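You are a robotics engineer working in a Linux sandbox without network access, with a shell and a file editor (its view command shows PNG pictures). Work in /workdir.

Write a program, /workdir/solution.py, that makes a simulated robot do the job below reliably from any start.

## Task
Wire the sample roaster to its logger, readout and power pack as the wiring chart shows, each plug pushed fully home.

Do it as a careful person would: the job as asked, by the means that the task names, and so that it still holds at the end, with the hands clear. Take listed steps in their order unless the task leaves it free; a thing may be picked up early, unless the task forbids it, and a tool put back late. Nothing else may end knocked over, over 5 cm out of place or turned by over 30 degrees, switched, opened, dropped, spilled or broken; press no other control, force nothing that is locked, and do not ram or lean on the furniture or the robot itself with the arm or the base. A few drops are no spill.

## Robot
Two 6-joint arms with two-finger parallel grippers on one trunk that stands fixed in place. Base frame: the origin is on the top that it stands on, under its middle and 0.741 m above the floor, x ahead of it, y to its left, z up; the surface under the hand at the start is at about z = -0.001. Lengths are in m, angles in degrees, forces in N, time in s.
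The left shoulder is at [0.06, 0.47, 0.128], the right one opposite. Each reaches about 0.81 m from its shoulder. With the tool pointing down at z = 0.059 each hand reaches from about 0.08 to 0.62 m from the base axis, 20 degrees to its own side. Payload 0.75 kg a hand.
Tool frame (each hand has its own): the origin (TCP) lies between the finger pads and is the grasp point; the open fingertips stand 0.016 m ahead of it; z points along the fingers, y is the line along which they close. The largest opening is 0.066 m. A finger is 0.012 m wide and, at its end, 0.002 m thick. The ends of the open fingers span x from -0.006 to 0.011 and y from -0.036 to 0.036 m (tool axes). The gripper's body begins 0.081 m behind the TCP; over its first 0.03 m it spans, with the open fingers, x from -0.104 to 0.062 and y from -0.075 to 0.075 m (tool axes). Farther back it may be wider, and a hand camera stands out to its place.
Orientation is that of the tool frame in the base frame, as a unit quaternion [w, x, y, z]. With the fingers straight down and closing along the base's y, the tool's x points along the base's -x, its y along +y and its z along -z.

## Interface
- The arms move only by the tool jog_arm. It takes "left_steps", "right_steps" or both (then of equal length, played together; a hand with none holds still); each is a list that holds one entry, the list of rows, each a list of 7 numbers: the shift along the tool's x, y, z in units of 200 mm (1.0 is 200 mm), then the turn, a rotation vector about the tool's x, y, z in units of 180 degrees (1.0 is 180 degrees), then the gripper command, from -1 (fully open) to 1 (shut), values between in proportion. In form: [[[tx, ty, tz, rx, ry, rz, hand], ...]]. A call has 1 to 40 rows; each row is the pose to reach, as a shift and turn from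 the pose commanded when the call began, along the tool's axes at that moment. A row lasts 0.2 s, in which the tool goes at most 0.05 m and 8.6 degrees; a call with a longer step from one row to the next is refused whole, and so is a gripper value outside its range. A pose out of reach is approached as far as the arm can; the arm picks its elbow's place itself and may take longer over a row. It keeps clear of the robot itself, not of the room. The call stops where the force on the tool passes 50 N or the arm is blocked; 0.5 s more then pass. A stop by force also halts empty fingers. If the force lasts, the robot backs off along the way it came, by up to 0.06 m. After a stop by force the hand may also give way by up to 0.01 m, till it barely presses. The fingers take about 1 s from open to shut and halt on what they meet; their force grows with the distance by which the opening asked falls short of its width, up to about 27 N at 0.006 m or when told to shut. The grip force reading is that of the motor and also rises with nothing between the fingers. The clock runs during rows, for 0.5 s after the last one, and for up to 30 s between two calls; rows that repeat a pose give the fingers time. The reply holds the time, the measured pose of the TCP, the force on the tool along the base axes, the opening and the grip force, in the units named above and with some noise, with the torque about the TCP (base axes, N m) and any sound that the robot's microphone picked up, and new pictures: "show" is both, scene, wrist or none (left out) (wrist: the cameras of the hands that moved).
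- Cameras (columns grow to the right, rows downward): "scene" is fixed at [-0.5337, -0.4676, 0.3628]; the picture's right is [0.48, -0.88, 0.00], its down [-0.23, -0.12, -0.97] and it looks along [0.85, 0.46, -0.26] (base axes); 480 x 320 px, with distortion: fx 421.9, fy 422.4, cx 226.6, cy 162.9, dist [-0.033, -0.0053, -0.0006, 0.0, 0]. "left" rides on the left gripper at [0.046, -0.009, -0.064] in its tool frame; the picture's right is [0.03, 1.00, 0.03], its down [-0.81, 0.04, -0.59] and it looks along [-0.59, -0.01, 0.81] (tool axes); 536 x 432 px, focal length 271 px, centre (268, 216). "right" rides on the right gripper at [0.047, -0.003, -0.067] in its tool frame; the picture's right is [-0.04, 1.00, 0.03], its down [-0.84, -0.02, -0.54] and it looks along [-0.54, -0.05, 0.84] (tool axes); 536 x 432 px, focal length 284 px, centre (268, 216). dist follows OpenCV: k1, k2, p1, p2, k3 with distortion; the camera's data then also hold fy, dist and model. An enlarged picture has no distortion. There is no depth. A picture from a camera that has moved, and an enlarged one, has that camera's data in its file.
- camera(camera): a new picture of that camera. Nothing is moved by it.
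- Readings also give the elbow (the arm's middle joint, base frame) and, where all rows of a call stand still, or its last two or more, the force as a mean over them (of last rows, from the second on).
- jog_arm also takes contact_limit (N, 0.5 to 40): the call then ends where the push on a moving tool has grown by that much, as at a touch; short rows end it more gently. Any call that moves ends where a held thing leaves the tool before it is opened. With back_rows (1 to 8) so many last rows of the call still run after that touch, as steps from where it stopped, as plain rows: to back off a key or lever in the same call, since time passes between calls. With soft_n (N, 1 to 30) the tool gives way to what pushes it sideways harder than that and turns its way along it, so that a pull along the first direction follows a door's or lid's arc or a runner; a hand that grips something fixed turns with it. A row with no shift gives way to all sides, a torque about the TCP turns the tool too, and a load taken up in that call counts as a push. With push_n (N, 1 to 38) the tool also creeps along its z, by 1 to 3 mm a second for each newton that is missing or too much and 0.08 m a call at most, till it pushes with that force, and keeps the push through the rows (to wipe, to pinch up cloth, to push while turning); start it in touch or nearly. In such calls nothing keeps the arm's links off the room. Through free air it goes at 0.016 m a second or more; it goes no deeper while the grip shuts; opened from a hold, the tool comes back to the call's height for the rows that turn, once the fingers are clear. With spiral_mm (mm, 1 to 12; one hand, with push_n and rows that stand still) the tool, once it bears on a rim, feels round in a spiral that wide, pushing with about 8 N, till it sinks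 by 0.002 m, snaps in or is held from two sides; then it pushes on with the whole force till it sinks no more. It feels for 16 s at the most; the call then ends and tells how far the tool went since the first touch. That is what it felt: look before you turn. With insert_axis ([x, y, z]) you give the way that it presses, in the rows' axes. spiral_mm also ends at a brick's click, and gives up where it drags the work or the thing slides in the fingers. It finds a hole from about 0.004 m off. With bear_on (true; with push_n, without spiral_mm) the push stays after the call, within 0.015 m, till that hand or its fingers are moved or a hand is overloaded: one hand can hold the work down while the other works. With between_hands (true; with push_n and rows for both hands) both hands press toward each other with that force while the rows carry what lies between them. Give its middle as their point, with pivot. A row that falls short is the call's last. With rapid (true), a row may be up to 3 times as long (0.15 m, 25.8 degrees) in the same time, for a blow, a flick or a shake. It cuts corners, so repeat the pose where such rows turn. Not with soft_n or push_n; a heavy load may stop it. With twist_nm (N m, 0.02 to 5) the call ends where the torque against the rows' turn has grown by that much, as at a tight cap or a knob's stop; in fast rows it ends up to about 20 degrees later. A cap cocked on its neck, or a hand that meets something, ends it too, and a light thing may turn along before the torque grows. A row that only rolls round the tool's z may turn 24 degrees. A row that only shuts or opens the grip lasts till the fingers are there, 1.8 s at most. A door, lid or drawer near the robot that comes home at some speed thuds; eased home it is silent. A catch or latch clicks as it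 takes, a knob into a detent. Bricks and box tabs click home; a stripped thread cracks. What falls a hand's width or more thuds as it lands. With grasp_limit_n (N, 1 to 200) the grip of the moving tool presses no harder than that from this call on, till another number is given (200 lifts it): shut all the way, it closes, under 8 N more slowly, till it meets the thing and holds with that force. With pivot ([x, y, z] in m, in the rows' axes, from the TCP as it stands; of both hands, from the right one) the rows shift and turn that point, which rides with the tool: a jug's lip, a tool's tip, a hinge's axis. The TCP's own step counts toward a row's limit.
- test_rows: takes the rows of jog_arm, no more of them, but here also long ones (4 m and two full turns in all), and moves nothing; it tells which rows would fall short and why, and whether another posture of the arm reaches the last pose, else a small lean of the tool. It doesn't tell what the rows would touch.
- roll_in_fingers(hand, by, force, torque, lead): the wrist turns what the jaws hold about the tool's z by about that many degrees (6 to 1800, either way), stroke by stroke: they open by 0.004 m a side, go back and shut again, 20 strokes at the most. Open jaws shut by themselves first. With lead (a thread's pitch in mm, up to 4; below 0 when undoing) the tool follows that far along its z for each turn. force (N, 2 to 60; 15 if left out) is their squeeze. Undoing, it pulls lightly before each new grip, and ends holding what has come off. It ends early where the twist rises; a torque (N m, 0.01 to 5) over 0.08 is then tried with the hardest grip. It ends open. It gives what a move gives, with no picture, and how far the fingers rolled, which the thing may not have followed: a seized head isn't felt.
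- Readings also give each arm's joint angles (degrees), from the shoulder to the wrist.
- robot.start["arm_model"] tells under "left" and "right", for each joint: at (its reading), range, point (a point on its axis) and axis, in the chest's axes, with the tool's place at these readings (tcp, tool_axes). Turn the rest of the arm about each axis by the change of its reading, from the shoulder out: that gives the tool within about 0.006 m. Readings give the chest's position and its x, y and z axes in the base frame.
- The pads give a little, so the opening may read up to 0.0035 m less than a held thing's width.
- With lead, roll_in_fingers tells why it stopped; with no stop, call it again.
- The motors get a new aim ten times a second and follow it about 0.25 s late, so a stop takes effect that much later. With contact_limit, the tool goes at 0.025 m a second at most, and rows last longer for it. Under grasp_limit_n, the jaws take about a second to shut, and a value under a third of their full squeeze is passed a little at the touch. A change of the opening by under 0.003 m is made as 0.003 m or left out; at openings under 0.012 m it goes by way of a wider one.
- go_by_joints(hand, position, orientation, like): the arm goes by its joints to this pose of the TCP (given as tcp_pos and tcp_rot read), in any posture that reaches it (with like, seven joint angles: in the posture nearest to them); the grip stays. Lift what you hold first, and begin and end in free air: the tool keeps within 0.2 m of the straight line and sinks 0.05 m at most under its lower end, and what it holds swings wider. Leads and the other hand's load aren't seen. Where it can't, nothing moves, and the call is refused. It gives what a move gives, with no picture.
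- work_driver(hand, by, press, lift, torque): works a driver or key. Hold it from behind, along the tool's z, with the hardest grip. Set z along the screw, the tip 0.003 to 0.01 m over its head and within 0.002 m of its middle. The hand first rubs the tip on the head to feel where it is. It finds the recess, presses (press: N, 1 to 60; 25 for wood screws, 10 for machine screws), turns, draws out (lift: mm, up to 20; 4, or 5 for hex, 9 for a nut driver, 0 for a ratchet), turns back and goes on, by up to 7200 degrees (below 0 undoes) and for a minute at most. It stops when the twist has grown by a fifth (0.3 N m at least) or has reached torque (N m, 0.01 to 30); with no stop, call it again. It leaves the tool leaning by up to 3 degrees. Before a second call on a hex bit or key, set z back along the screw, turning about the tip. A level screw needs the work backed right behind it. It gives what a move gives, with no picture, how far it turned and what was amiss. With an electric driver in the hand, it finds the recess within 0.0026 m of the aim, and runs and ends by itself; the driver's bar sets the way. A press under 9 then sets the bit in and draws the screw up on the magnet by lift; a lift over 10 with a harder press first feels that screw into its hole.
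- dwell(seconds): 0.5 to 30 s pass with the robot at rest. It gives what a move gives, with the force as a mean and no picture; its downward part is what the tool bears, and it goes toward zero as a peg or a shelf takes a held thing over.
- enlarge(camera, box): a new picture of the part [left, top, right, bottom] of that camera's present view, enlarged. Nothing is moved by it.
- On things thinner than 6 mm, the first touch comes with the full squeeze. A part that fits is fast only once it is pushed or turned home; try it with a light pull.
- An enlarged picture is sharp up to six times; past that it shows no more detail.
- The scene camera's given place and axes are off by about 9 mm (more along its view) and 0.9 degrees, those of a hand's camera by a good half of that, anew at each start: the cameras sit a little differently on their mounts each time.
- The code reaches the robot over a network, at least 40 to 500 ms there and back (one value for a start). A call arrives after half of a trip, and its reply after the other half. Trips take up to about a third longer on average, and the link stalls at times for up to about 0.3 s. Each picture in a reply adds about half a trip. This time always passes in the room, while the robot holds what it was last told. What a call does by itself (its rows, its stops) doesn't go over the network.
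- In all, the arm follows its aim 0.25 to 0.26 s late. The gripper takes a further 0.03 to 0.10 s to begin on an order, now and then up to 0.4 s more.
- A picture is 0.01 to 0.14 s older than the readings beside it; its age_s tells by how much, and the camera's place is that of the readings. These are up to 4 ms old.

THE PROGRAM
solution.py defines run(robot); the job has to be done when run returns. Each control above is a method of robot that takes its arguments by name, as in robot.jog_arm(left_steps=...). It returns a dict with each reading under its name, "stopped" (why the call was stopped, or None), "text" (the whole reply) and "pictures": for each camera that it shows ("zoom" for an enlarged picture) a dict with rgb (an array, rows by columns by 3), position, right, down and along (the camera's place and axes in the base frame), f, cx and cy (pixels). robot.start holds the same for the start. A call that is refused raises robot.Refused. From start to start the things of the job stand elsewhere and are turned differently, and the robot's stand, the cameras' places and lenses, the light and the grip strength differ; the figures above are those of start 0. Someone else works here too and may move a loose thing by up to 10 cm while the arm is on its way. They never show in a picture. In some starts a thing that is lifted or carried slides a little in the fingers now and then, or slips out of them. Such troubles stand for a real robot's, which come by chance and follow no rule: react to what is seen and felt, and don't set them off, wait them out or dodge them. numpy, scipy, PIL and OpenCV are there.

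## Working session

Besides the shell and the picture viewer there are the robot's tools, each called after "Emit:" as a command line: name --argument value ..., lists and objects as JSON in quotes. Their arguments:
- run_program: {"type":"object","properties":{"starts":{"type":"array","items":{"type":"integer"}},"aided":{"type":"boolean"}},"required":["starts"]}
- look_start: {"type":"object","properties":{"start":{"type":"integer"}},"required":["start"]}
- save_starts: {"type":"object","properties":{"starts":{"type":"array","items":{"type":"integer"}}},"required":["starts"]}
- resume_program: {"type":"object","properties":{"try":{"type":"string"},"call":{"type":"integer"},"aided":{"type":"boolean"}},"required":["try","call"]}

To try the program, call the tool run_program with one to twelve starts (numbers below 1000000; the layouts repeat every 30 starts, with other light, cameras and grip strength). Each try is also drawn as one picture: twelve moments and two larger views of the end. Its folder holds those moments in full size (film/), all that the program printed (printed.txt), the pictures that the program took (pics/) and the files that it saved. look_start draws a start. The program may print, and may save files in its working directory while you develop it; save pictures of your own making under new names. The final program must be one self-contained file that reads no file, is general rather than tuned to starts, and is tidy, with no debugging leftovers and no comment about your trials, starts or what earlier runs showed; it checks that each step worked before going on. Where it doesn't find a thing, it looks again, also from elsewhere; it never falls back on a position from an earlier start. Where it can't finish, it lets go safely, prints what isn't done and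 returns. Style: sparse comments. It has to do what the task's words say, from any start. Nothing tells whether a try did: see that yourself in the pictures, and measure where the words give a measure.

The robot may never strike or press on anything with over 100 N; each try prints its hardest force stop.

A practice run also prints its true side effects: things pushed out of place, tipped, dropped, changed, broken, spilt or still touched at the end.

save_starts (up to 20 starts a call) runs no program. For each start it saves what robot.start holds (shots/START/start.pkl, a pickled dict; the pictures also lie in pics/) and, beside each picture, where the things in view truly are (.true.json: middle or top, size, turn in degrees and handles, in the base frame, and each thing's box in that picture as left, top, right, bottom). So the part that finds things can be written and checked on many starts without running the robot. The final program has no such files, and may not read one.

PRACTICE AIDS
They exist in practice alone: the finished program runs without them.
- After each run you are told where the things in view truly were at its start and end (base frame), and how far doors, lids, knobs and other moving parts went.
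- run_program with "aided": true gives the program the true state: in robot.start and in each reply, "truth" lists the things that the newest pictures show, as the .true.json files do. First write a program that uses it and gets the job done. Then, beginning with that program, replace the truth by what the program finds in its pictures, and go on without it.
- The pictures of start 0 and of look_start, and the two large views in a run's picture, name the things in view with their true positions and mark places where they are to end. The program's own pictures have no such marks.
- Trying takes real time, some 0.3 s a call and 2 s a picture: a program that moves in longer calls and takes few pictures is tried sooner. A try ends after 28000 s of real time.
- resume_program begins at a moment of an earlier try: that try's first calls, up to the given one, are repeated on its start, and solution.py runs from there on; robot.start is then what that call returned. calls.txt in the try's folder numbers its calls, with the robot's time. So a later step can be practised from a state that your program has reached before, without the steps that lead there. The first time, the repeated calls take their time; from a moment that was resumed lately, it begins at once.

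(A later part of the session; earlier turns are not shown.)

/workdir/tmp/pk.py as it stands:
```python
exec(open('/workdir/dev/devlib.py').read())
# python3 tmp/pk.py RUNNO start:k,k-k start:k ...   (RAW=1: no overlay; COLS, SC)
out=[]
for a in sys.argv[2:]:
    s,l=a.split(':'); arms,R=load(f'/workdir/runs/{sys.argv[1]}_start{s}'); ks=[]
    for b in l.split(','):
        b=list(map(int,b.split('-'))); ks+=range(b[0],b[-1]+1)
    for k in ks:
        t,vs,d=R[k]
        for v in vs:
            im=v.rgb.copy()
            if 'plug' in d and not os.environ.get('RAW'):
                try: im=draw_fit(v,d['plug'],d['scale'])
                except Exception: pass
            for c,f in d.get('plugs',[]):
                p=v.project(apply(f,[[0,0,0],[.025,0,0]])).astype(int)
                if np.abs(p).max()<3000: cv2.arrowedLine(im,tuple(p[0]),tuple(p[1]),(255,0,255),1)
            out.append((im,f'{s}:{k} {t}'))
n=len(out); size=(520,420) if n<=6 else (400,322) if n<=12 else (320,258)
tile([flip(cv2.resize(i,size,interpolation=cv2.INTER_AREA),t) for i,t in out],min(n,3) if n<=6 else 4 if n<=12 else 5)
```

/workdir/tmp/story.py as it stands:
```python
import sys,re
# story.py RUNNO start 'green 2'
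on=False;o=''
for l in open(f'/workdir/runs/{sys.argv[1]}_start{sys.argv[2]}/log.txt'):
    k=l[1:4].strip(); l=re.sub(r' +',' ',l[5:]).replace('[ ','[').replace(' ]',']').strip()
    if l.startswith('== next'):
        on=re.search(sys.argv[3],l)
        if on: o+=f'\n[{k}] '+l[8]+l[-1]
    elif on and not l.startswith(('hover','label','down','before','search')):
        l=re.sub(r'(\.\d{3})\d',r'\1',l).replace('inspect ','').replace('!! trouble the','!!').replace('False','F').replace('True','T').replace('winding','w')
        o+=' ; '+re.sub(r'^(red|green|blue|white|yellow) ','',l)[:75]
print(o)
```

View /workdir/tmp/m.png

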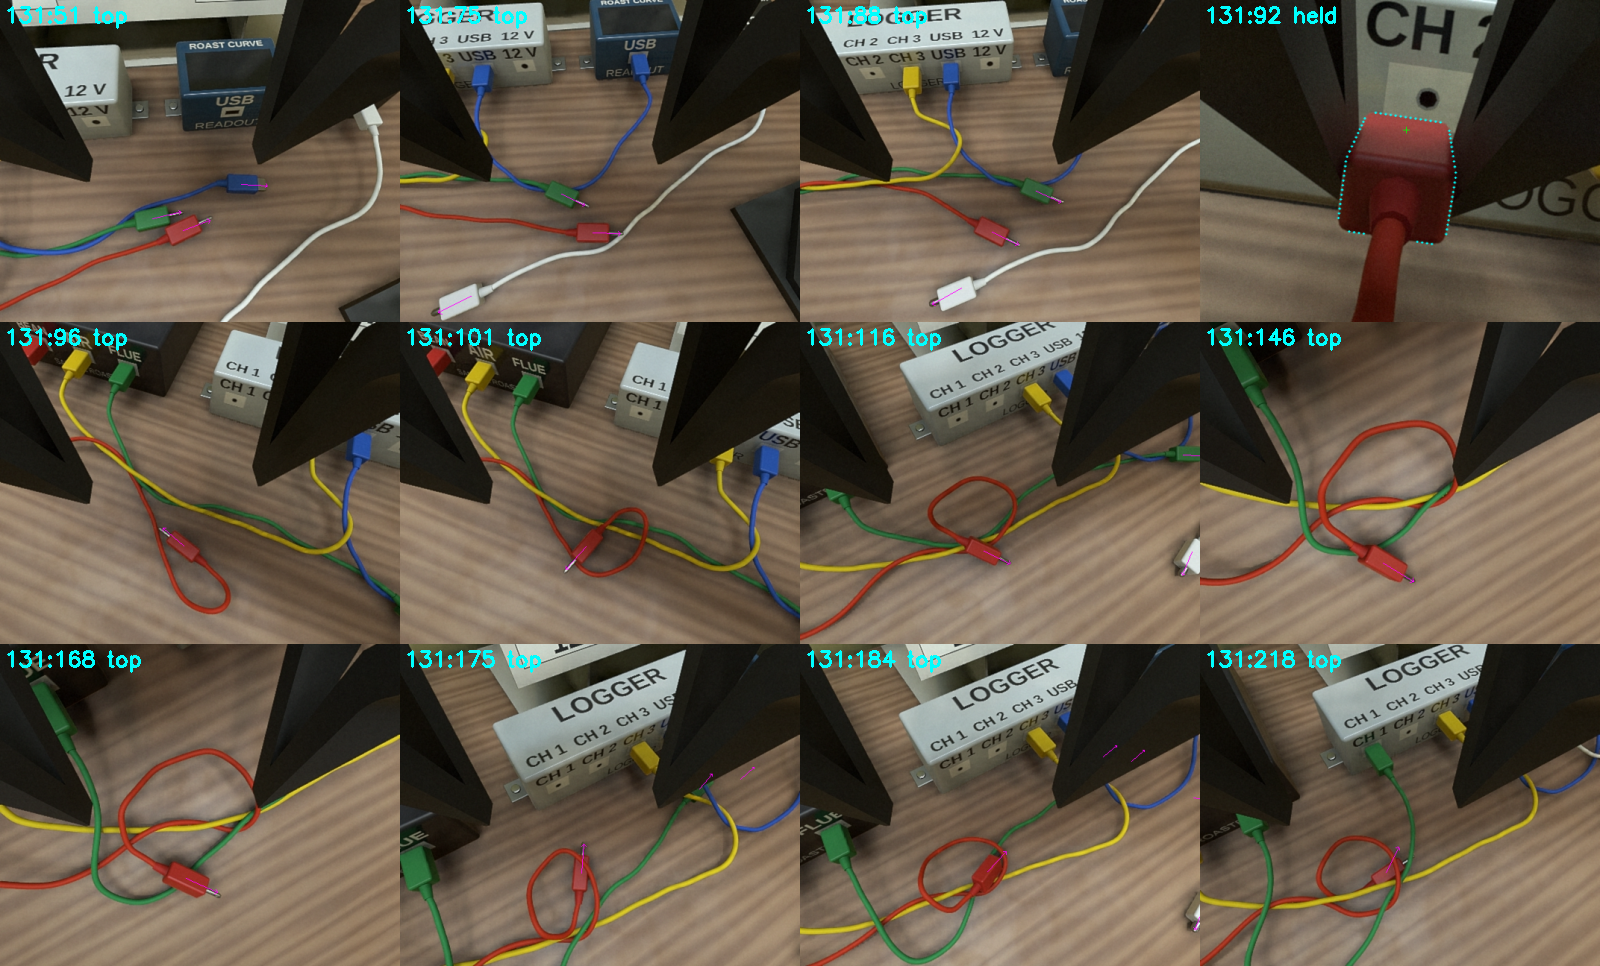

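```bash
cd /workdir && python3 tmp/story.py 019 122 'blue|green 3|yellow 1|white 7' | sed 's/; held.*/; IN/' | cut -c1-250;  python3 tmp/story.py 019 126 'blue|white' | sed 's/; held.*/; IN/' | cut -c1-200
```

```text
[10] w7 ; [0.330 0.149 0.003] 86 0.91 d [-0.085 0.007] ; grip 0.02 right 25 0 F w 89 ; !! right arm cannot reach a pose
[15] w7 ; [0.330 0.149 0.004] 86 0.98 d [-0.085 0.007] ; grip 0.38 right 35 0.003 F w 89 ; miss [0.4 0.3 -0.2] ; shut 14.9 ; IN
[23] g3 ; [0.343 -0.183 0.003] -82 0.81 d [-0.056 0.007] ; tow 0.38 5 right [-0.007 0.039 0.] ; cord 2.1
[28] g3 ; [0.334 -0.152 0.003] -93 0.92 d [-0.067 0.007] ; tow 0.6 23 left [-0.032 0.024 0.] ; cord 2.3
[33] g3 ; [0.331 -0.126 0.003] -79 0.92 d [-0.072 0.007] ; grip 0.03 left 25 0 F w -76 ; miss [1.2 1.9 3.5] ; !! fingers do not get down beside the green plug
[39] g3 ; [0.330 -0.126 0.004] -79 0.93 d [-0.072 0.007] ; grip 0.2 right 30 0.003 F w -77 ; miss [-0.2 1.5 1.6] ; shut 14.9 ; IN
[55] b6 ; [0.394 0.032 0.004] 45 1.0 d [-0.015 0.007] ; grip 1.36 right 40 -0.008 F w 48 ; miss [-0.3 1.3 -0.8] ; shut 11.2 ; lay down [0.334 0.118 0.003] -3
[74] b6 ; !! blue plug is no longer where it was
[78] b8 ; [0.229 -0.130 0.004] -104 0.94 d [-0.173 0.007] ; grip 1.19 left 25 0.003 F w -101 ; miss [0.3 -0. 0.7] ; shut 11.2 ; lay down [0.246 -0.149 0.003] -3
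[84] b8 ; [0.241 -0.136 0.006] -45 0.99 d [-0.161 0.009] ; grip 1.08 right 25 0 F w -42 ; miss [0.7 -0.4 -0.9] ; shut 11.2 ; lay down [0.225 -0.078 0.003] -3
[89] b6 ; [0.338 -0.000 0.003] 66 0.56 d [-0.07 0.007] ; tow 0.1 5 right [-0.039 -0.046 0.] ; cord 2.1 ; !! right arm did not get where it was sent
[94] b6 ; [0.326 -0.002 0.006] 65 0.84 d [-0.082 0.009] ; tow 0.11 3 right [-0.019 -0.057 0.] ; cord 2.3 ; ~ 592.9 ['stopped in row 8 (right hand): the force on the tool passed its l ; !! right arm did not get where it was sent
[106] b8 ; [0.195 -0.040 0.004] -75 0.9 d [-0.211 0.007] ; grip 0.02 right 25 0 F w -73 ; miss [0.1 0.2 0.3] ; shut 11.2 ; lay down [0.250 -0.074 0.003] -3
[112] b8 ; [0.231 -0.023 0.004] 60 0.69 d [-0.175 0.007] ; grip 2.01 right 25 -0.008 F w -297 ; !! blue plug does not lie as it seemed to
[117] b8 ; [0.231 -0.023 0.004] 58 0.64 d [-0.176 0.008] ; grip 2.54 right 15 -0.008 F w -299 ; !! blue plug does not lie as it seemed to
[128] b6 ; [0.320 -0.008 0.006] 69 0.74 d [-0.087 0.01] ; !! trouble no hand can get at the blue plug
[131] b8 ; [0.319 -0.008 0.006] 69 0.75 d [-0.088 0.009] ; tow 0.1 7 right [-0.008 -0.039 0.] ; cord 1.7
[135] b8 ; [0.299 -0.040 0.003] 79 0.89 d [-0.107 0.006] ; grip 1.02 right 25 0 F w 81 ; miss [0.4 -0.3 0.3] ; shut 11.2 ; lay down [0.299 -0.090 0.003] -3
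[141] b8 ; [0.344 -0.099 0.006] -54 0.7 d [-0.059 0.01] ; grip 0.03 right 25 0 F w -51 ; miss [-0.6 0.1 -0.] ; shut 19.0 ; !! fingers do not hold the blue plug alone
[147] b8 ; [0.340 -0.096 0.015] -56 0.8 d [-0.064 0.019] ; grip 0.38 right 35 0.003 F w -54 ; miss [-0.8 -0.3 0.6] ; shut 16.0 ; IN
[157] y1 ; [0.157 0.188 0.003] 104 0.91 d [-0.261 0.007] ; grip 1.08 right 25 0 F w 107 ; miss [1.5 -1. 5.6] ; !! fingers do not get down beside the yellow plug
[163] b6 ; [0.320 0.001 0.005] 32 0.95 d [-0.088 0.008] ; grip 0.28 right 25 0 F w 34 ; miss [-0.2 0. 0.1] ; shut 15.1 ; IN
[170] y1 ; [0.157 0.188 0.003] 105 0.93 d [-0.26 0.007] ; grip 1.31 left 25 0.003 T w 107 ; miss [-1.2 -0.3 0.8] ; shut 15.1 ; lay down [0.161 0.167 0.003] -3
[176] y1 ; [0.167 0.187 0.003] 31 1.0 d [-0.25 0.007] ; tow 0.09 1 left [-0.034 -0.02 0.] ; cord 5.7
[181] y1 ; [0.145 0.217 0.004] 55 0.97 d [-0.273 0.007] ; grip 0.04 left 30 0 F w 58 ; miss [-0.2 -0.3 -0.] ; shut 14.9 ; IN

[18] b6 ; [0.414 0.025 0.005] 71 0.85 d [-0.008 0.006] ; rake -0.004 0 left 30
[22] b6 ; [0.412 0.026 0.005] 70 0.86 d [-0.01 0.006] ; rake -0.002 0 left 30
[26] b6 ; [0.401 0.029 0.006] 74 0.91 d [-0.021 0.006] ; rake 0.008 0 left 24
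[30] b6 ; [0.361 0.040 0.005] 88 0.94 d [-0.062 0.006] ; grip 0.02 right 25 0 F w 99 ; miss [-0.3 0.3 2.1] ; shut 15.1 ; IN
[56] b8 ; [0.325 -0.290 0.006] -100 0.95 d [-0.035 0.007] ; rake 0.018 0 right 24
[59] b8 ; [0.278 -0.276 0.006] -123 0.97 d [-0.084 0.007] ; grip 1.33 right 20 0 T w -112 ; miss [-1.4 -0.5 1.8] ; shut 11.3 ; lay down [0.236 -0.252 0.005] -11
[71] b8 ; [0.236 -0.281 0.007] -89 0.95 d [-0.124 0.008] ; grip 0.02 right 25 0 F w -78 ; miss [-2.2 1.4 1.] ; shut 15.1 ; IN
[78] w9 ; [0.171 -0.393 0.005] -87 1.0 d [-0.168 0.006] ; grip 1.63 right 40 0 F w -76 ; ~ 514.1 ["right hand out of reach, : row 3 (row 3: the arm would meet the r ; ~ 515.7 ["right hand out of reach
[84] w9 ; [0.171 -0.393 0.005] -87 0.99 d [-0.168 0.006] ; grip 2.12 right 40 -0.004 F w -76 ; ~ 540.7 ["right hand out of reach, : row 5 (row 5: the arm would meet the r ; !! right arm did not get wh
[104] w9 ; [0.171 -0.393 0.005] -88 0.99 d [-0.168 0.006] ; tow 0.07 1 right [-0. 0.04 0.] ; cord 4.3
[109] w7 ; [0.241 -0.005 0.006] 118 0.96 d [-0.169 0.007] ; grip 1.33 right 20 0 T w 129 ; miss [-0.7 1.7 -0.9] ; shut 15.3 ; lay down [0.230 -0.018 0.005] 117
[115] w7 ; [0.230 -0.018 0.005] 121 0.82 d [-0.177 0.006] ; tow 0.17 15 right [-0.01 -0.12 0.] ; cord 2.7
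[120] w7 ; [0.281 -0.109 0.006] 102 0.79 d [-0.111 0.007] ; tow 0.08 1 right [-0.017 -0.058 0.] ; cord 5.4
[125] w7 ; [0.261 -0.164 0.005] 124 0.94 d [-0.121 0.006] ; grip 0.02 right 25 0 F w 135 ; miss [1.4 -1. -0.9] ; shut 15.1 ; IN
[133] w9 ; [0.174 -0.463 0.005] -99 0.96 d [-0.152 0.006] ; tow 0.14 13 right [0.006 0.09 0.] ; ~ 869.8 ["right hand out of reach, : row 21 (row 21: the arm would meet the ; cord 2.4
[137] w9 ; [0.176 -0.374 0.005] -66 0.93 d [-0.166 0.006] ; tow 0.1 1 right [0.006 0.06 0.] ; cord 5.1
[141] w9 ; [0.174 -0.323 0.005] -59 0.99 d [-0.177 0.006] ; grip 0.02 right 25 0 F w -48 ; miss [-0.5 0.2 0.2] ; shut 15.3 ; IN
```

```bash
cd /workdir && python3 tmp/pk.py 019 122:23,55,78,84,89,91,94,96,106,112,131,141 && echo ok
```

```text
ok
```

View /workdir/tmp/m.png

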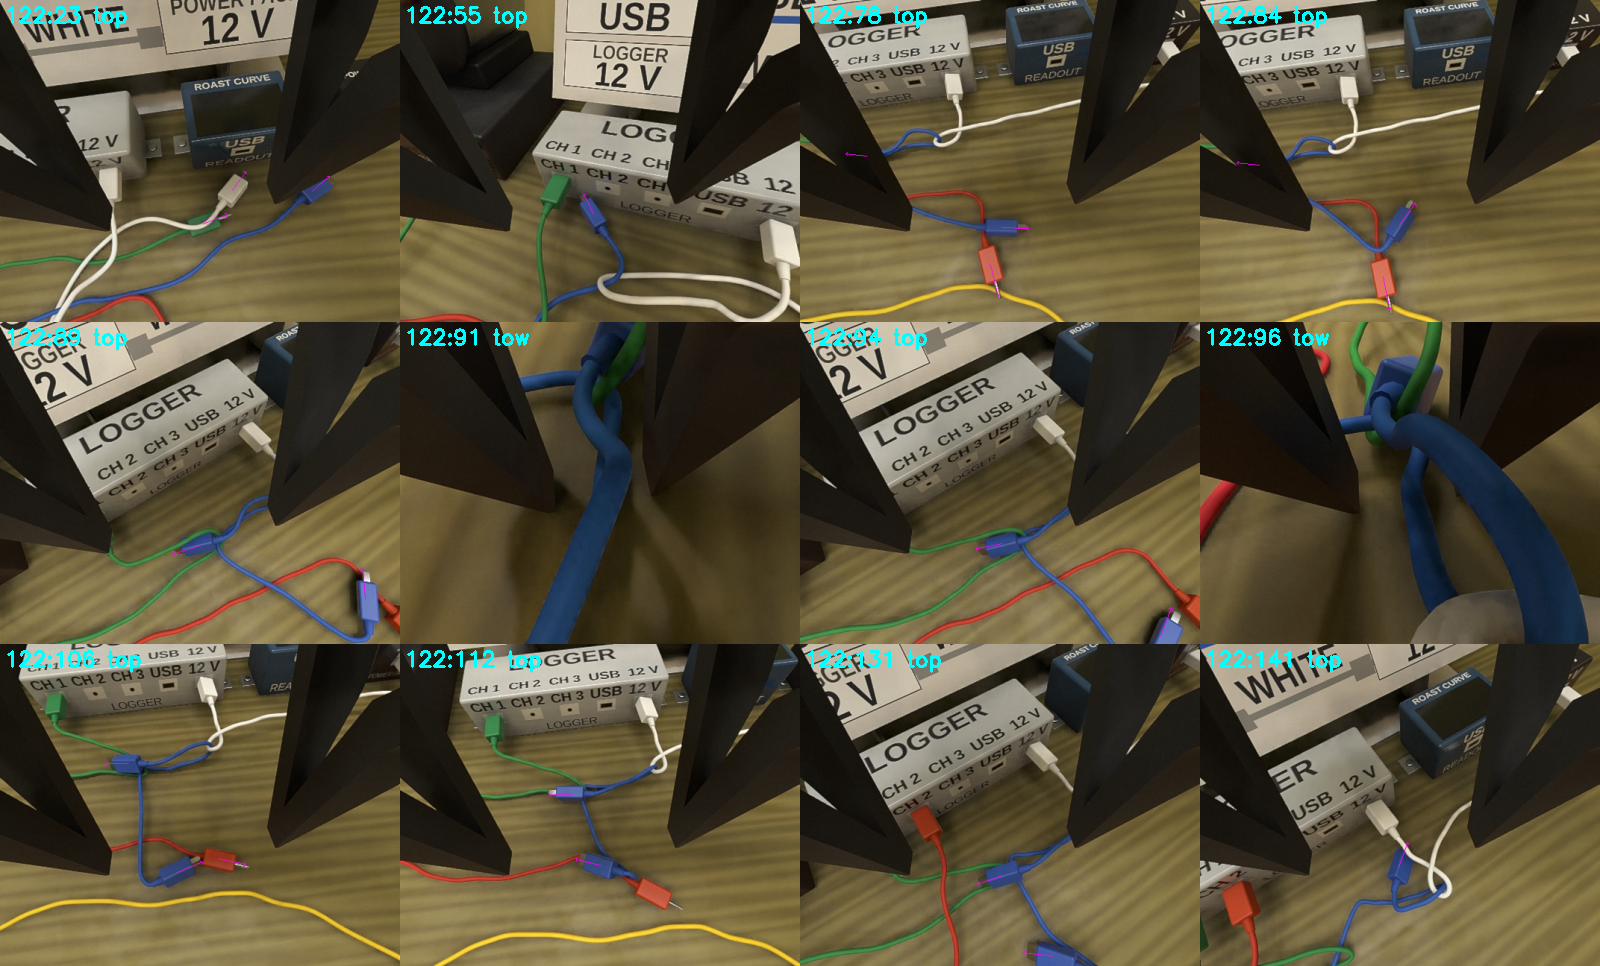

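```bash
cd /workdir && python3 tmp/pk.py 019 $(for s in 120 121 122 123 124 126 128 129 130; do echo -n "$s:"; grep -B1 -E '\] tow |no hand can' runs/019_start$s/log.txt | grep inspect | sed -E 's/^\[ *([0-9]+).*/\1/' | head -3| paste -sd,; done) && echo ok
```

```text
ok
```

View /workdir/tmp/m.png

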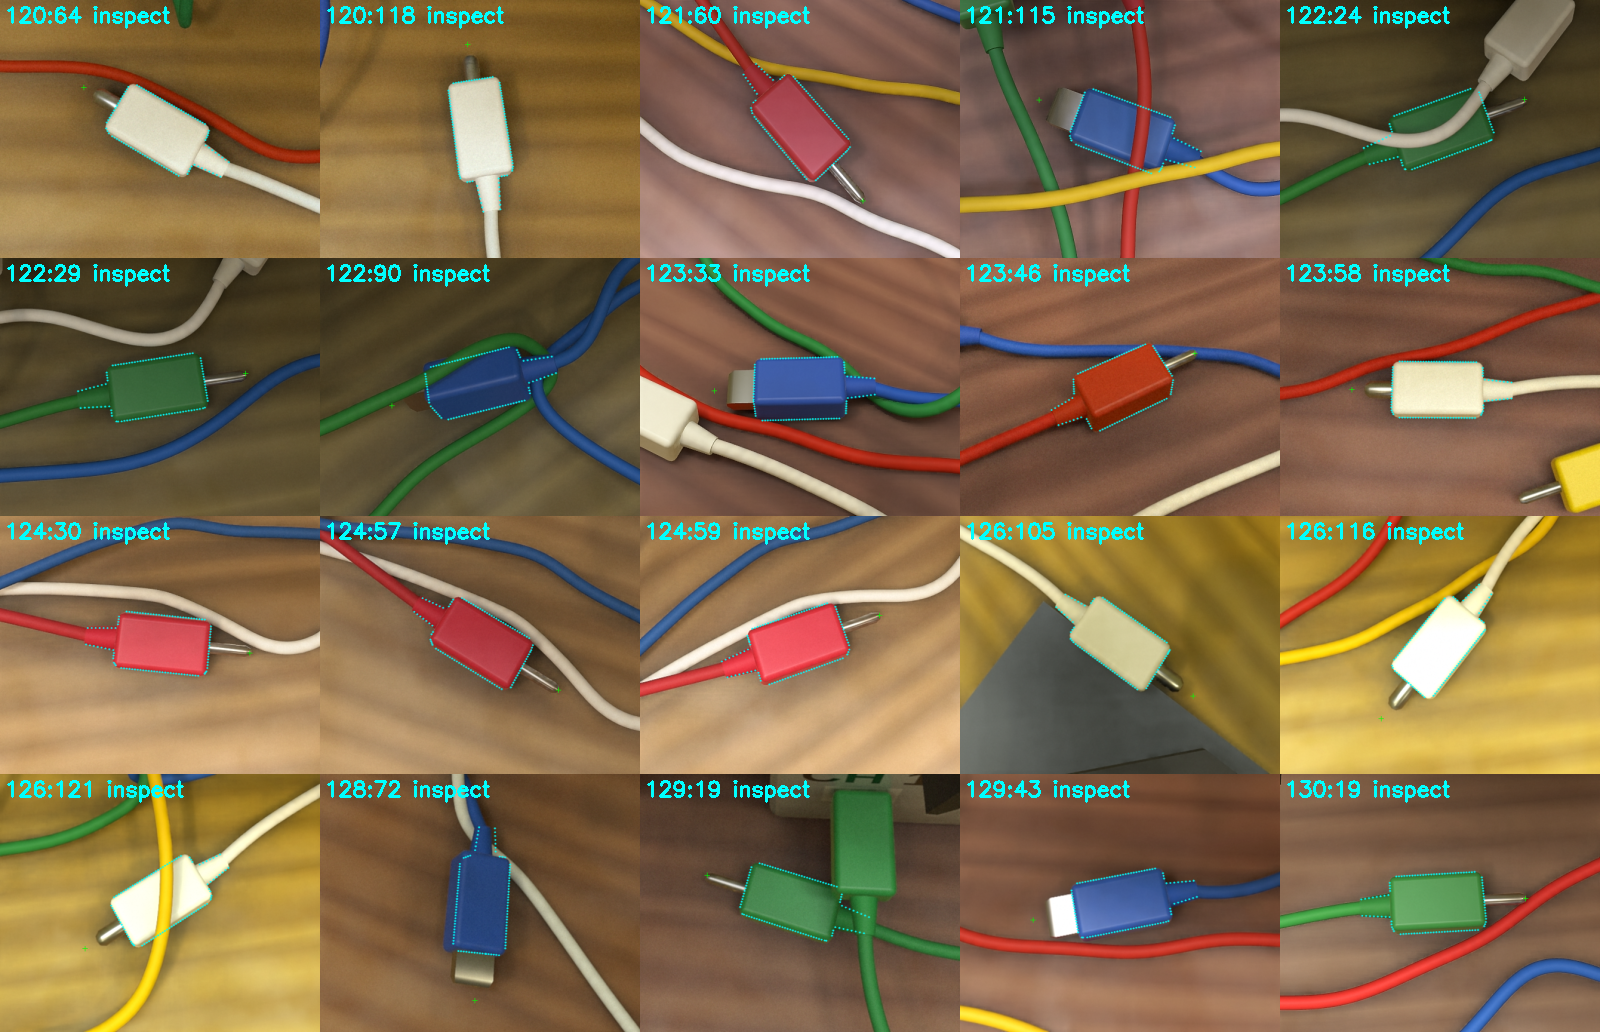

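```bash
cd /workdir && wc -l dev/*.py && cat build.sh
```

```text
    25 dev/base0.py
    47 dev/devlib.py
    31 dev/main_c.py
    33 dev/main_f.py
    30 dev/main_m.py
    41 dev/main_survey.py
     2 dev/main_x.py
    71 dev/main_x1.py
    16 dev/p0_dev.py
   358 dev/p1_core.py
   150 dev/p2_calib.py
   170 dev/p3_panel.py
   200 dev/p4_plugs.py
   169 dev/p5_survey.py
   158 dev/p6_bench.py
   573 dev/p7_job.py
    17 dev/xload.py
    40 dev/zdev.py
  2131 total
#!/bin/bash
cd /workdir; cat dev/p[0-9]*.py $@ > solution.py; python3 -m py_compile solution.py
```

```bash
cd /workdir && cat dev/p0*.py dev/p1_core.py
```

```text
import pickle, time, numpy as np
np.set_printoptions(precision=4, suppress=True, linewidth=200)
_KEPT = [0]
LOGFILE = 'log.txt'
def log(*a):
    if LOGFILE is None: print(*a); return
    with open(LOGFILE, 'a') as f: print('[%3d]' % _KEPT[0], *a, file=f)
def pack(v):
    return dict(arm=v.arm.name, width=v.width, png=cv2.imencode('.png', v.rgb)[1], f=v.f, centre=v.centre, q=v.q, truth=getattr(v, 'truth', None))
def unpack(d, arms):
    v = View.__new__(View); v.arm = [a for a in arms if a.name == d['arm']][0]
    v.width, v.f, v.centre, v.q = d['width'], d['f'], d['centre'], d['q']; v.rgb = cv2.imdecode(d['png'], 1); v.truth = d.get('truth'); v.update(); return v
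def keep(tag, views=(), **data):
    if LOGFILE is None: return
    _KEPT[0] += 1
    with open('data.pkl', 'ab') as f: pickle.dump((tag, [pack(v) for v in views], data), f)
"""Wires the sample roaster to its logger, readout and power pack as the wiring chart shows."""
import contextlib
import itertools

import cv2
import numpy as np
from scipy import ndimage
from scipy.optimize import linear_sum_assignment
from scipy.spatial.transform import Rotation

UP = np.array([0.0, 0.0, 1.0])
WIDE = 0.066
JOINTS = [0, 1, 3, 4, 5, 6]
# How far each joint trails its command because of friction.
DEAD_BAND = np.radians([0.23, 0.66, 0.3, 0.1, 0.1, 0.12])
# Each joint's stiffness in N m a radian.
STIFFNESS = np.array([66.0, 265.0, 227.0, 70.0, 45.0, 12.0])
# Two convex pieces of a shut finger, in the tool's frame.
FINGER = [np.array([[-2, 0, 16.5], [8, 0, 16.5], [8, 1.5, 16.5], [-29, 4.5, -43], [-28, 6, -55], [23, 4.5, -43],
                    [20, 23, -28], [20, 27, -43], [-28, 27, -55]]) / 1000,
          np.array([[20, 4, -30], [28, 4.5, -40], [28, 5, -48], [20, 23, -30], [28, 26, -40], [28, 27, -48],
                    [0, 5, -55], [0, 27, -55]]) / 1000]
FINGERTIP = np.array([0.003, 0.0, 0.0165])
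MAST_FOOT = 0.06


class Trouble(Exception):
    """A step did not work out."""


# ---------------------------------------------------------------- geometry

def unit(v):
    v = np.asarray(v, float)
    return v / np.maximum(np.linalg.norm(v, axis=-1, keepdims=True), 1e-12)


def norm(v):
    return np.linalg.norm(v, axis=-1)


def turn(vector):
    return cv2.Rodrigues(np.array(vector, float))[0]


def turn_vector(matrix):
    return Rotation.from_matrix(matrix).as_rotvec()


def pose(axes=np.eye(3), place=(0, 0, 0)):
    result = np.eye(4)
    result[:3, :3], result[:3, 3] = axes, place
    return result


def inverse(frame):
    return pose(frame[:3, :3].T, -frame[:3, :3].T @ frame[:3, 3])


def apply(frame, points):
    return np.asarray(points, float) @ frame[:3, :3].T + frame[:3, 3]


def shifted(frame, by):
    return pose(frame[:3, :3], frame[:3, 3] + by)


def heading(direction):
    return np.degrees(np.arctan2(direction[1], direction[0]))


def level_pose(place, yaw):
    return pose(turn(UP * np.radians(yaw)), place)


def tool_pose(place, yaw, lean, spin=0.0):
    """The camera faces along yaw; the fingers lean that way from straight down."""
    axes = turn(UP * np.radians(yaw)) @ turn([0, np.radians(180 - lean), 0])
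    return pose(axes @ turn(UP * np.radians(spin)), place)


def meet(origins, rays):
    """The point nearest to all the rays."""
    across = np.eye(3) - rays[:, :, None] * rays[:, None, :]
    return np.linalg.solve(across.sum(0) + 1e-9 * np.eye(3), np.einsum('nij,nj->i', across, origins))


def sample(image, pixels):
    """Bilinear values at an array (rows, columns, 2) of pixel places."""
    grid = np.clip(pixels - 0.5, -1e4, 1e4).astype(np.float32)
    return cv2.remap(image, grid, None, cv2.INTER_LINEAR, borderMode=cv2.BORDER_CONSTANT)


def disc(radius):
    size = 2 * int(round(radius)) + 1
    return cv2.getStructuringElement(cv2.MORPH_ELLIPSE, (size, size))


# ---------------------------------------------------------------- arms and cameras

def camera_pose(picture):
    axes = np.array([picture['right'], picture['down'], picture['along']]).T
    return pose(Rotation.from_matrix(axes).as_matrix(), picture['position'])


class Arm:
    """One arm. Joint values are as the motors read them; poses are the true ones."""

    def __init__(self, robot, name):
        self.robot, self.name = robot, name
        self.side = 1 if name == 'left' else -1
        start = robot.start
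        model = start['arm_model'][name]
        chest = np.array(start['chest position'])
        self.axes = unit(np.array(model['axis'])[JOINTS])
        self.points = np.array(model['point'])[JOINTS] + chest
        self.limits = np.radians(model['range'])[JOINTS]
        tool_axes = Rotation.from_matrix(np.array(model['tool_axes']).T).as_matrix()
        self.rest = pose(tool_axes, model['tcp'] + chest)
        self.q = np.radians(model['at'])[JOINTS]
        self.given_mount = inverse(self.rest) @ camera_pose(start['pictures'][name])
        self.rest, self.axes, self.points = self.chain(-self.q)
        self.offset = np.zeros(6)
        self.mount = self.given_mount.copy()
        self.lead = np.zeros(6)
        self.opening = self.width = WIDE
        self.size = start['pictures'][name]['rgb'].shape[1::-1]
        self.focal = start['pictures'][name]['f']

    def chain(self, q):
        """The tool's pose, and each joint's axis and a point on it."""
        axes, points, rotation, shift = [], [], np.eye(3), np.zeros(3)
        for axis, point, angle in zip(self.axes, self.points, q):
            axes.append(rotation @ axis)
            points.append(rotation @ point + shift)
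            rotation = rotation @ turn(axis * angle)
            shift = points[-1] - rotation @ point
        return pose(rotation, shift) @ self.rest, np.array(axes), np.array(points)

    def tool(self, q=None):
        return self.chain((self.q if q is None else q) + self.offset)[0]

    def jacobian(self, q, place=None):
        tool, axes, points = self.chain(q)
        return np.c_[np.cross(axes, (tool[:3, 3] if place is None else place) - points), axes].T

    def polish(self, q, target):
        for _ in range(2):
            tool = self.chain(q)[0]
            error = np.r_[target[:3, 3] - tool[:3, 3], turn_vector(target[:3, :3] @ tool[:3, :3].T)]
            jacobian = self.jacobian(q)
            q = q + np.linalg.solve(jacobian.T @ jacobian + 1e-6 * np.eye(6), jacobian.T @ error)
        return q

    def solve(self, target, reserve=0):
        """Joint values for a tool pose, elbow up and so many degrees short of awkward postures, or None."""
        def angle(a, b, axis):
            return np.arctan2(np.cross(a, b) @ axis, a @ b - (a @ axis) * (b @ axis))

        shoulder, elbow, wrist = self.points[[1, 2, 4]]
        reach = apply(target @ inverse(self.rest), wrist) - shoulder
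        upper, lower = elbow - shoulder, wrist - elbow
        bend = (reach @ reach - upper @ upper - lower @ lower) / (2 * norm(upper) * norm(lower))
        if not 7 + 2 * reserve < np.degrees(np.arccos(np.clip(bend, -1, 1))) < 152 - reserve:
            return None
        q = np.zeros(6)
        q[0] = angle(np.cross(self.axes[1], UP), reach, self.axes[0])
        q[2] = np.arccos(bend) - angle(upper, lower, self.axes[2])
        q[1] = angle(upper + turn(self.axes[2] * q[2]) @ lower, turn(-self.axes[0] * q[0]) @ reach, self.axes[1])
        rest = self.rest[:3, :3]
        twist = rest @ self.chain(q)[0][:3, :3].T @ target[:3, :3] @ rest.T
        roll, pitch, spin = self.axes[3:]
        q[4] = np.arccos(np.clip(spin @ twist @ spin, -1, 1))
        if q[4] < np.radians(9 + reserve):
            return None
        q[3] = angle(turn(pitch * q[4]) @ spin, twist @ spin, roll)
        q[5] = angle(pitch, turn(-pitch * q[4]) @ turn(-roll * q[3]) @ twist @ pitch, spin)
        q = self.polish(q, target) - self.offset
        margin = np.radians(1 + reserve) + np.abs(self.offset)
        return q if np.all((q > self.limits[:, 0] + margin) & (q < self.limits[:, 1] - margin)) else None

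    def posture(self, target):
        q = self.solve(target)
        if q is None:
            raise Trouble(f'the {self.name} arm cannot reach a pose')
        return q

    def route(self, start, goal, count):
        """Joint values that take the TCP along a line that bows round the arm's base; the wrist turns evenly."""
        first, last = (self.tool(q)[:3, 3] - self.points[0] for q in (start, goal))
        result = []
        for part in np.arange(1, count + 1) / count:
            q, place = start + part * (goal - start), first + part * (last - first)
            radius = min(np.interp(part, [0, 1], [norm(first[:2]), norm(last[:2])]), 0.3)
            place[:2] *= max(radius / norm(place[:2]), 1)
            for _ in range(4):
                jacobian = self.jacobian(q + self.offset)[:3, :3]
                error = self.points[0] + place - self.tool(q)[:3, 3]
                q[:3] += np.linalg.solve(jacobian.T @ jacobian + 0.004 * np.eye(3), jacobian.T @ error)
                q[2] = max(q[2], min(start[2], goal[2]) - 0.05)
            result.append(q)
        return result

    def plan(self, targets, step):
        path = [self.q]
        for target in targets:
            goal = self.posture(target)
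            way = norm(target[:3, 3] - self.tool(path[-1])[:3, 3])
            count = int(np.ceil(max(way / step, np.abs(goal - path[-1]).max() / np.radians(9), 1)))
            while True:
                leg = self.route(path[-1], goal, count)
                tools = [self.tool(q) for q in [path[-1]] + leg]
                swing = max(norm(turn_vector(a[:3, :3].T @ b[:3, :3])) for a, b in zip(tools, tools[1:]))
                if swing < np.radians(6.5):
                    break
                count = int(count * swing / np.radians(6.3)) + 1
            path += leg
        return path[1:]

    def commands(self, path):
        """The path with each joint led by its dead band in the way that it goes."""
        lead, mark, result = self.lead.copy(), self.q.copy(), []
        for q in path:
            going = np.abs(q - mark) > np.radians(0.04)
            way = np.sign(q - mark)
            lead = np.where(going, way * np.maximum(DEAD_BAND, lead * way), lead)
            mark = np.where(going, q, mark)
            result.append(q + lead)
        return result

    def note(self, reply):
        w, x, y, z = reply[self.name + '_tcp_rot']
        read = pose(Rotation.from_quat([x, y, z, w]).as_matrix(), reply[self.name + '_tcp_pos'])
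        self.q = self.polish(np.radians(reply[self.name + '_joint angles'])[JOINTS], read)
        self.width = reply[self.name + '_grip_width']

    def send(self, commands):
        """Plays joint commands as rows; self.lead keeps what the last one is ahead of the arm."""
        aim, grip, aims = self.q + self.lead, float(np.clip(1 - 2 * self.opening / WIDE, -1, 1)), []
        for before, after in zip([aim] + commands, commands):
            step = inverse(self.chain(before)[0]) @ self.chain(after)[0]
            parts = 1 + int(max(norm(step[:3, 3]) / 0.046, norm(turn_vector(step[:3, :3])) / np.radians(7)))
            aims += list(np.linspace(before, after, parts + 1)[1:])
        for first in range(0, len(aims), 25):
            base, rows = inverse(self.chain(aim)[0]), []
            for aim in aims[first:first + 25]:
                step = base @ self.chain(aim)[0]
                rows.append(np.r_[step[:3, 3] / 0.2, turn_vector(step[:3, :3]) / np.pi, grip].tolist())
            try:
                reply = self.robot.jog_arm(**{self.name + '_steps': [rows]})
            except self.robot.Refused as refusal:
                raise Trouble(f'a move of the {self.name} arm was refused') from refusal
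            self.note(reply)
            if reply['stopped'] or 'out of reach' in reply['text']:
                self.lead = np.zeros(6)
                return reply
        self.lead = aim - self.q
        return reply

    def go(self, *targets, step=0.035):
        before, path = self.q, self.plan(targets, step)
        commands = self.commands(path)
        stopped = self.send(commands + commands[-1:])['stopped']
        if stopped or norm(self.tool()[:3, 3] - targets[-1][:3, 3]) > 0.025:
            raise Trouble(f'the {self.name} arm did not get where it was sent')
        # A joint that has moved trails by its dead band; the rest of the lead is sag.
        trust = 0.7 * np.clip(np.abs(self.q - before) / np.radians(2), 0, 1)
        self.lead += trust * (np.sign(commands[-1] - path[-1]) * DEAD_BAND - self.lead)
        self.lead = np.clip(self.lead, -DEAD_BAND - 0.008, DEAD_BAND + 0.008)

    def run_up(self, target, way, trust=0.0):
        """Comes to target along way, each joint from one side, so that the joints trail alike every time.

        trust: the part of the miss that the next run makes up for.
        """
        goal = self.posture(target)
        back = self.posture(shifted(target, -way)) - goal
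        lead = -np.sign(back) * DEAD_BAND
        extra = np.sign(back) * np.maximum(3.5 * DEAD_BAND - np.abs(back), 0)
        shares = ((1, 1), (1, 1), (0.75, 0.4), (0.5, 0), (0.25, 0), (0, 0), (0, 0))
        commands = [goal + lead + a * back + b * extra for a, b in shares]
        if self.send([(self.q + self.lead + commands[0]) / 2] + commands)['stopped']:
            raise Trouble(f'the {self.name} hand has met something')
        self.lead += trust * (lead - self.lead)

    def press(self, way, force, point, by):
        """Leans on the soft joints so that a point of the tool pushes level with this force. True if a plug snaps in.

        A hard push also rocks from side to side, which frees a plug that binds.
        """
        jacobian = self.jacobian(self.q + self.offset, apply(self.tool(), point))
        advance = np.linalg.solve(jacobian, np.r_[way, 0, 0, 0])
        give = jacobian[:3] / STIFFNESS
        strain = force * way @ give + by * advance + DEAD_BAND * np.clip(advance / 0.5, -1, 1)
        commands = [self.q + part * strain for part in np.linspace(0, 1, 3 + int(force / 12))[1:]]
        if force > 22:
            commands += [self.q + strain + 4 * (turn(way * angle) @ UP) @ give for angle in np.arange(9) * np.pi / 4]
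        heard = self.send(commands + [self.q + strain])['text']
        return 'snap' in heard + self.send([self.q + self.lead / 2, self.q])['text']

    def set_fingers(self, opening, rows=3):
        self.opening = opening
        self.send([self.q + self.lead] * rows)

    def look(self, around=None, span=0.0):
        """A picture from this hand; enlarged to so many metres round a place if that is given."""
        if around is not None:
            seen = apply(inverse(self.tool() @ self.mount), around)
            size = np.array(self.size, float)
            part = max(span * self.focal / max(seen[2], 0.01) / size[1], 1 / 6)
            if part < 0.9:
                half = size * part / 2
                middle = np.clip(size / 2 + self.focal * seen[:2] / seen[2], half, size - half)
                box = [int(round(v)) for v in (*(middle - half), *(middle + half))]
                return View(self, self.robot.enlarge(camera=self.name, box=box)['pictures']['zoom'])
        return View(self, self.robot.camera(camera=self.name)['pictures'][self.name])


class View:
    """A picture from a hand's camera, with the arm's posture at the time."""

    def __init__(self, arm, picture):
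        self.arm, self.width = arm, arm.width
        self.rgb = np.ascontiguousarray(picture['rgb'], dtype=np.uint8)
        self.f, self.centre = picture['f'], np.array([picture['cx'], picture['cy']], float)
        if np.any(picture.get('dist', 0)):
            lens = np.array([[self.f, 0, picture['cx']], [0, picture.get('fy', self.f), picture['cy']], [0, 0, 1]])
            plain = lens.copy()
            plain[1, 1] = self.f
            self.rgb = cv2.undistort(self.rgb, lens, np.array(picture['dist'], float), None, plain)
        self.q = arm.polish(arm.q, camera_pose(picture) @ inverse(arm.given_mount))
        self.update()

    def update(self):
        self.tool = self.arm.tool(self.q)
        self.pose = self.tool @ self.arm.mount
        self.place = self.pose[:3, 3]

    def project(self, points):
        seen = (np.asarray(points) - self.place) @ self.pose[:3, :3]
        return self.centre + self.f * seen[..., :2] / np.maximum(seen[..., 2:], 1e-4)

    def rays(self, pixels):
        flat = (np.asarray(pixels, float) - self.centre) / self.f
        return unit(np.concatenate([flat, np.ones_like(flat[..., :1])], -1)) @ self.pose[:3, :3].T

    def onto(self, pixels, point, normal):
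        rays = self.rays(pixels)
        return self.place + rays * ((point - self.place) @ normal / (rays @ normal))[..., None]

    def clear(self, margin=0.002):
        """Mask of the pixels that the hand's own fingers leave free."""
        mask = np.ones(self.rgb.shape[:2], np.uint8)
        for side, part in itertools.product((1, -1), FINGER):
            corners = (part + [0, self.width / 2, 0]) * [1, side, 1]
            pixels = np.clip(self.project(apply(self.tool, corners)), -2e4, 2e4)
            cv2.fillConvexPoly(mask, cv2.convexHull(pixels.astype(np.int32)), 0)
        return (cv2.distanceTransform(mask, cv2.DIST_L2, 3) > margin * self.f / 0.09).astype(np.uint8)
```

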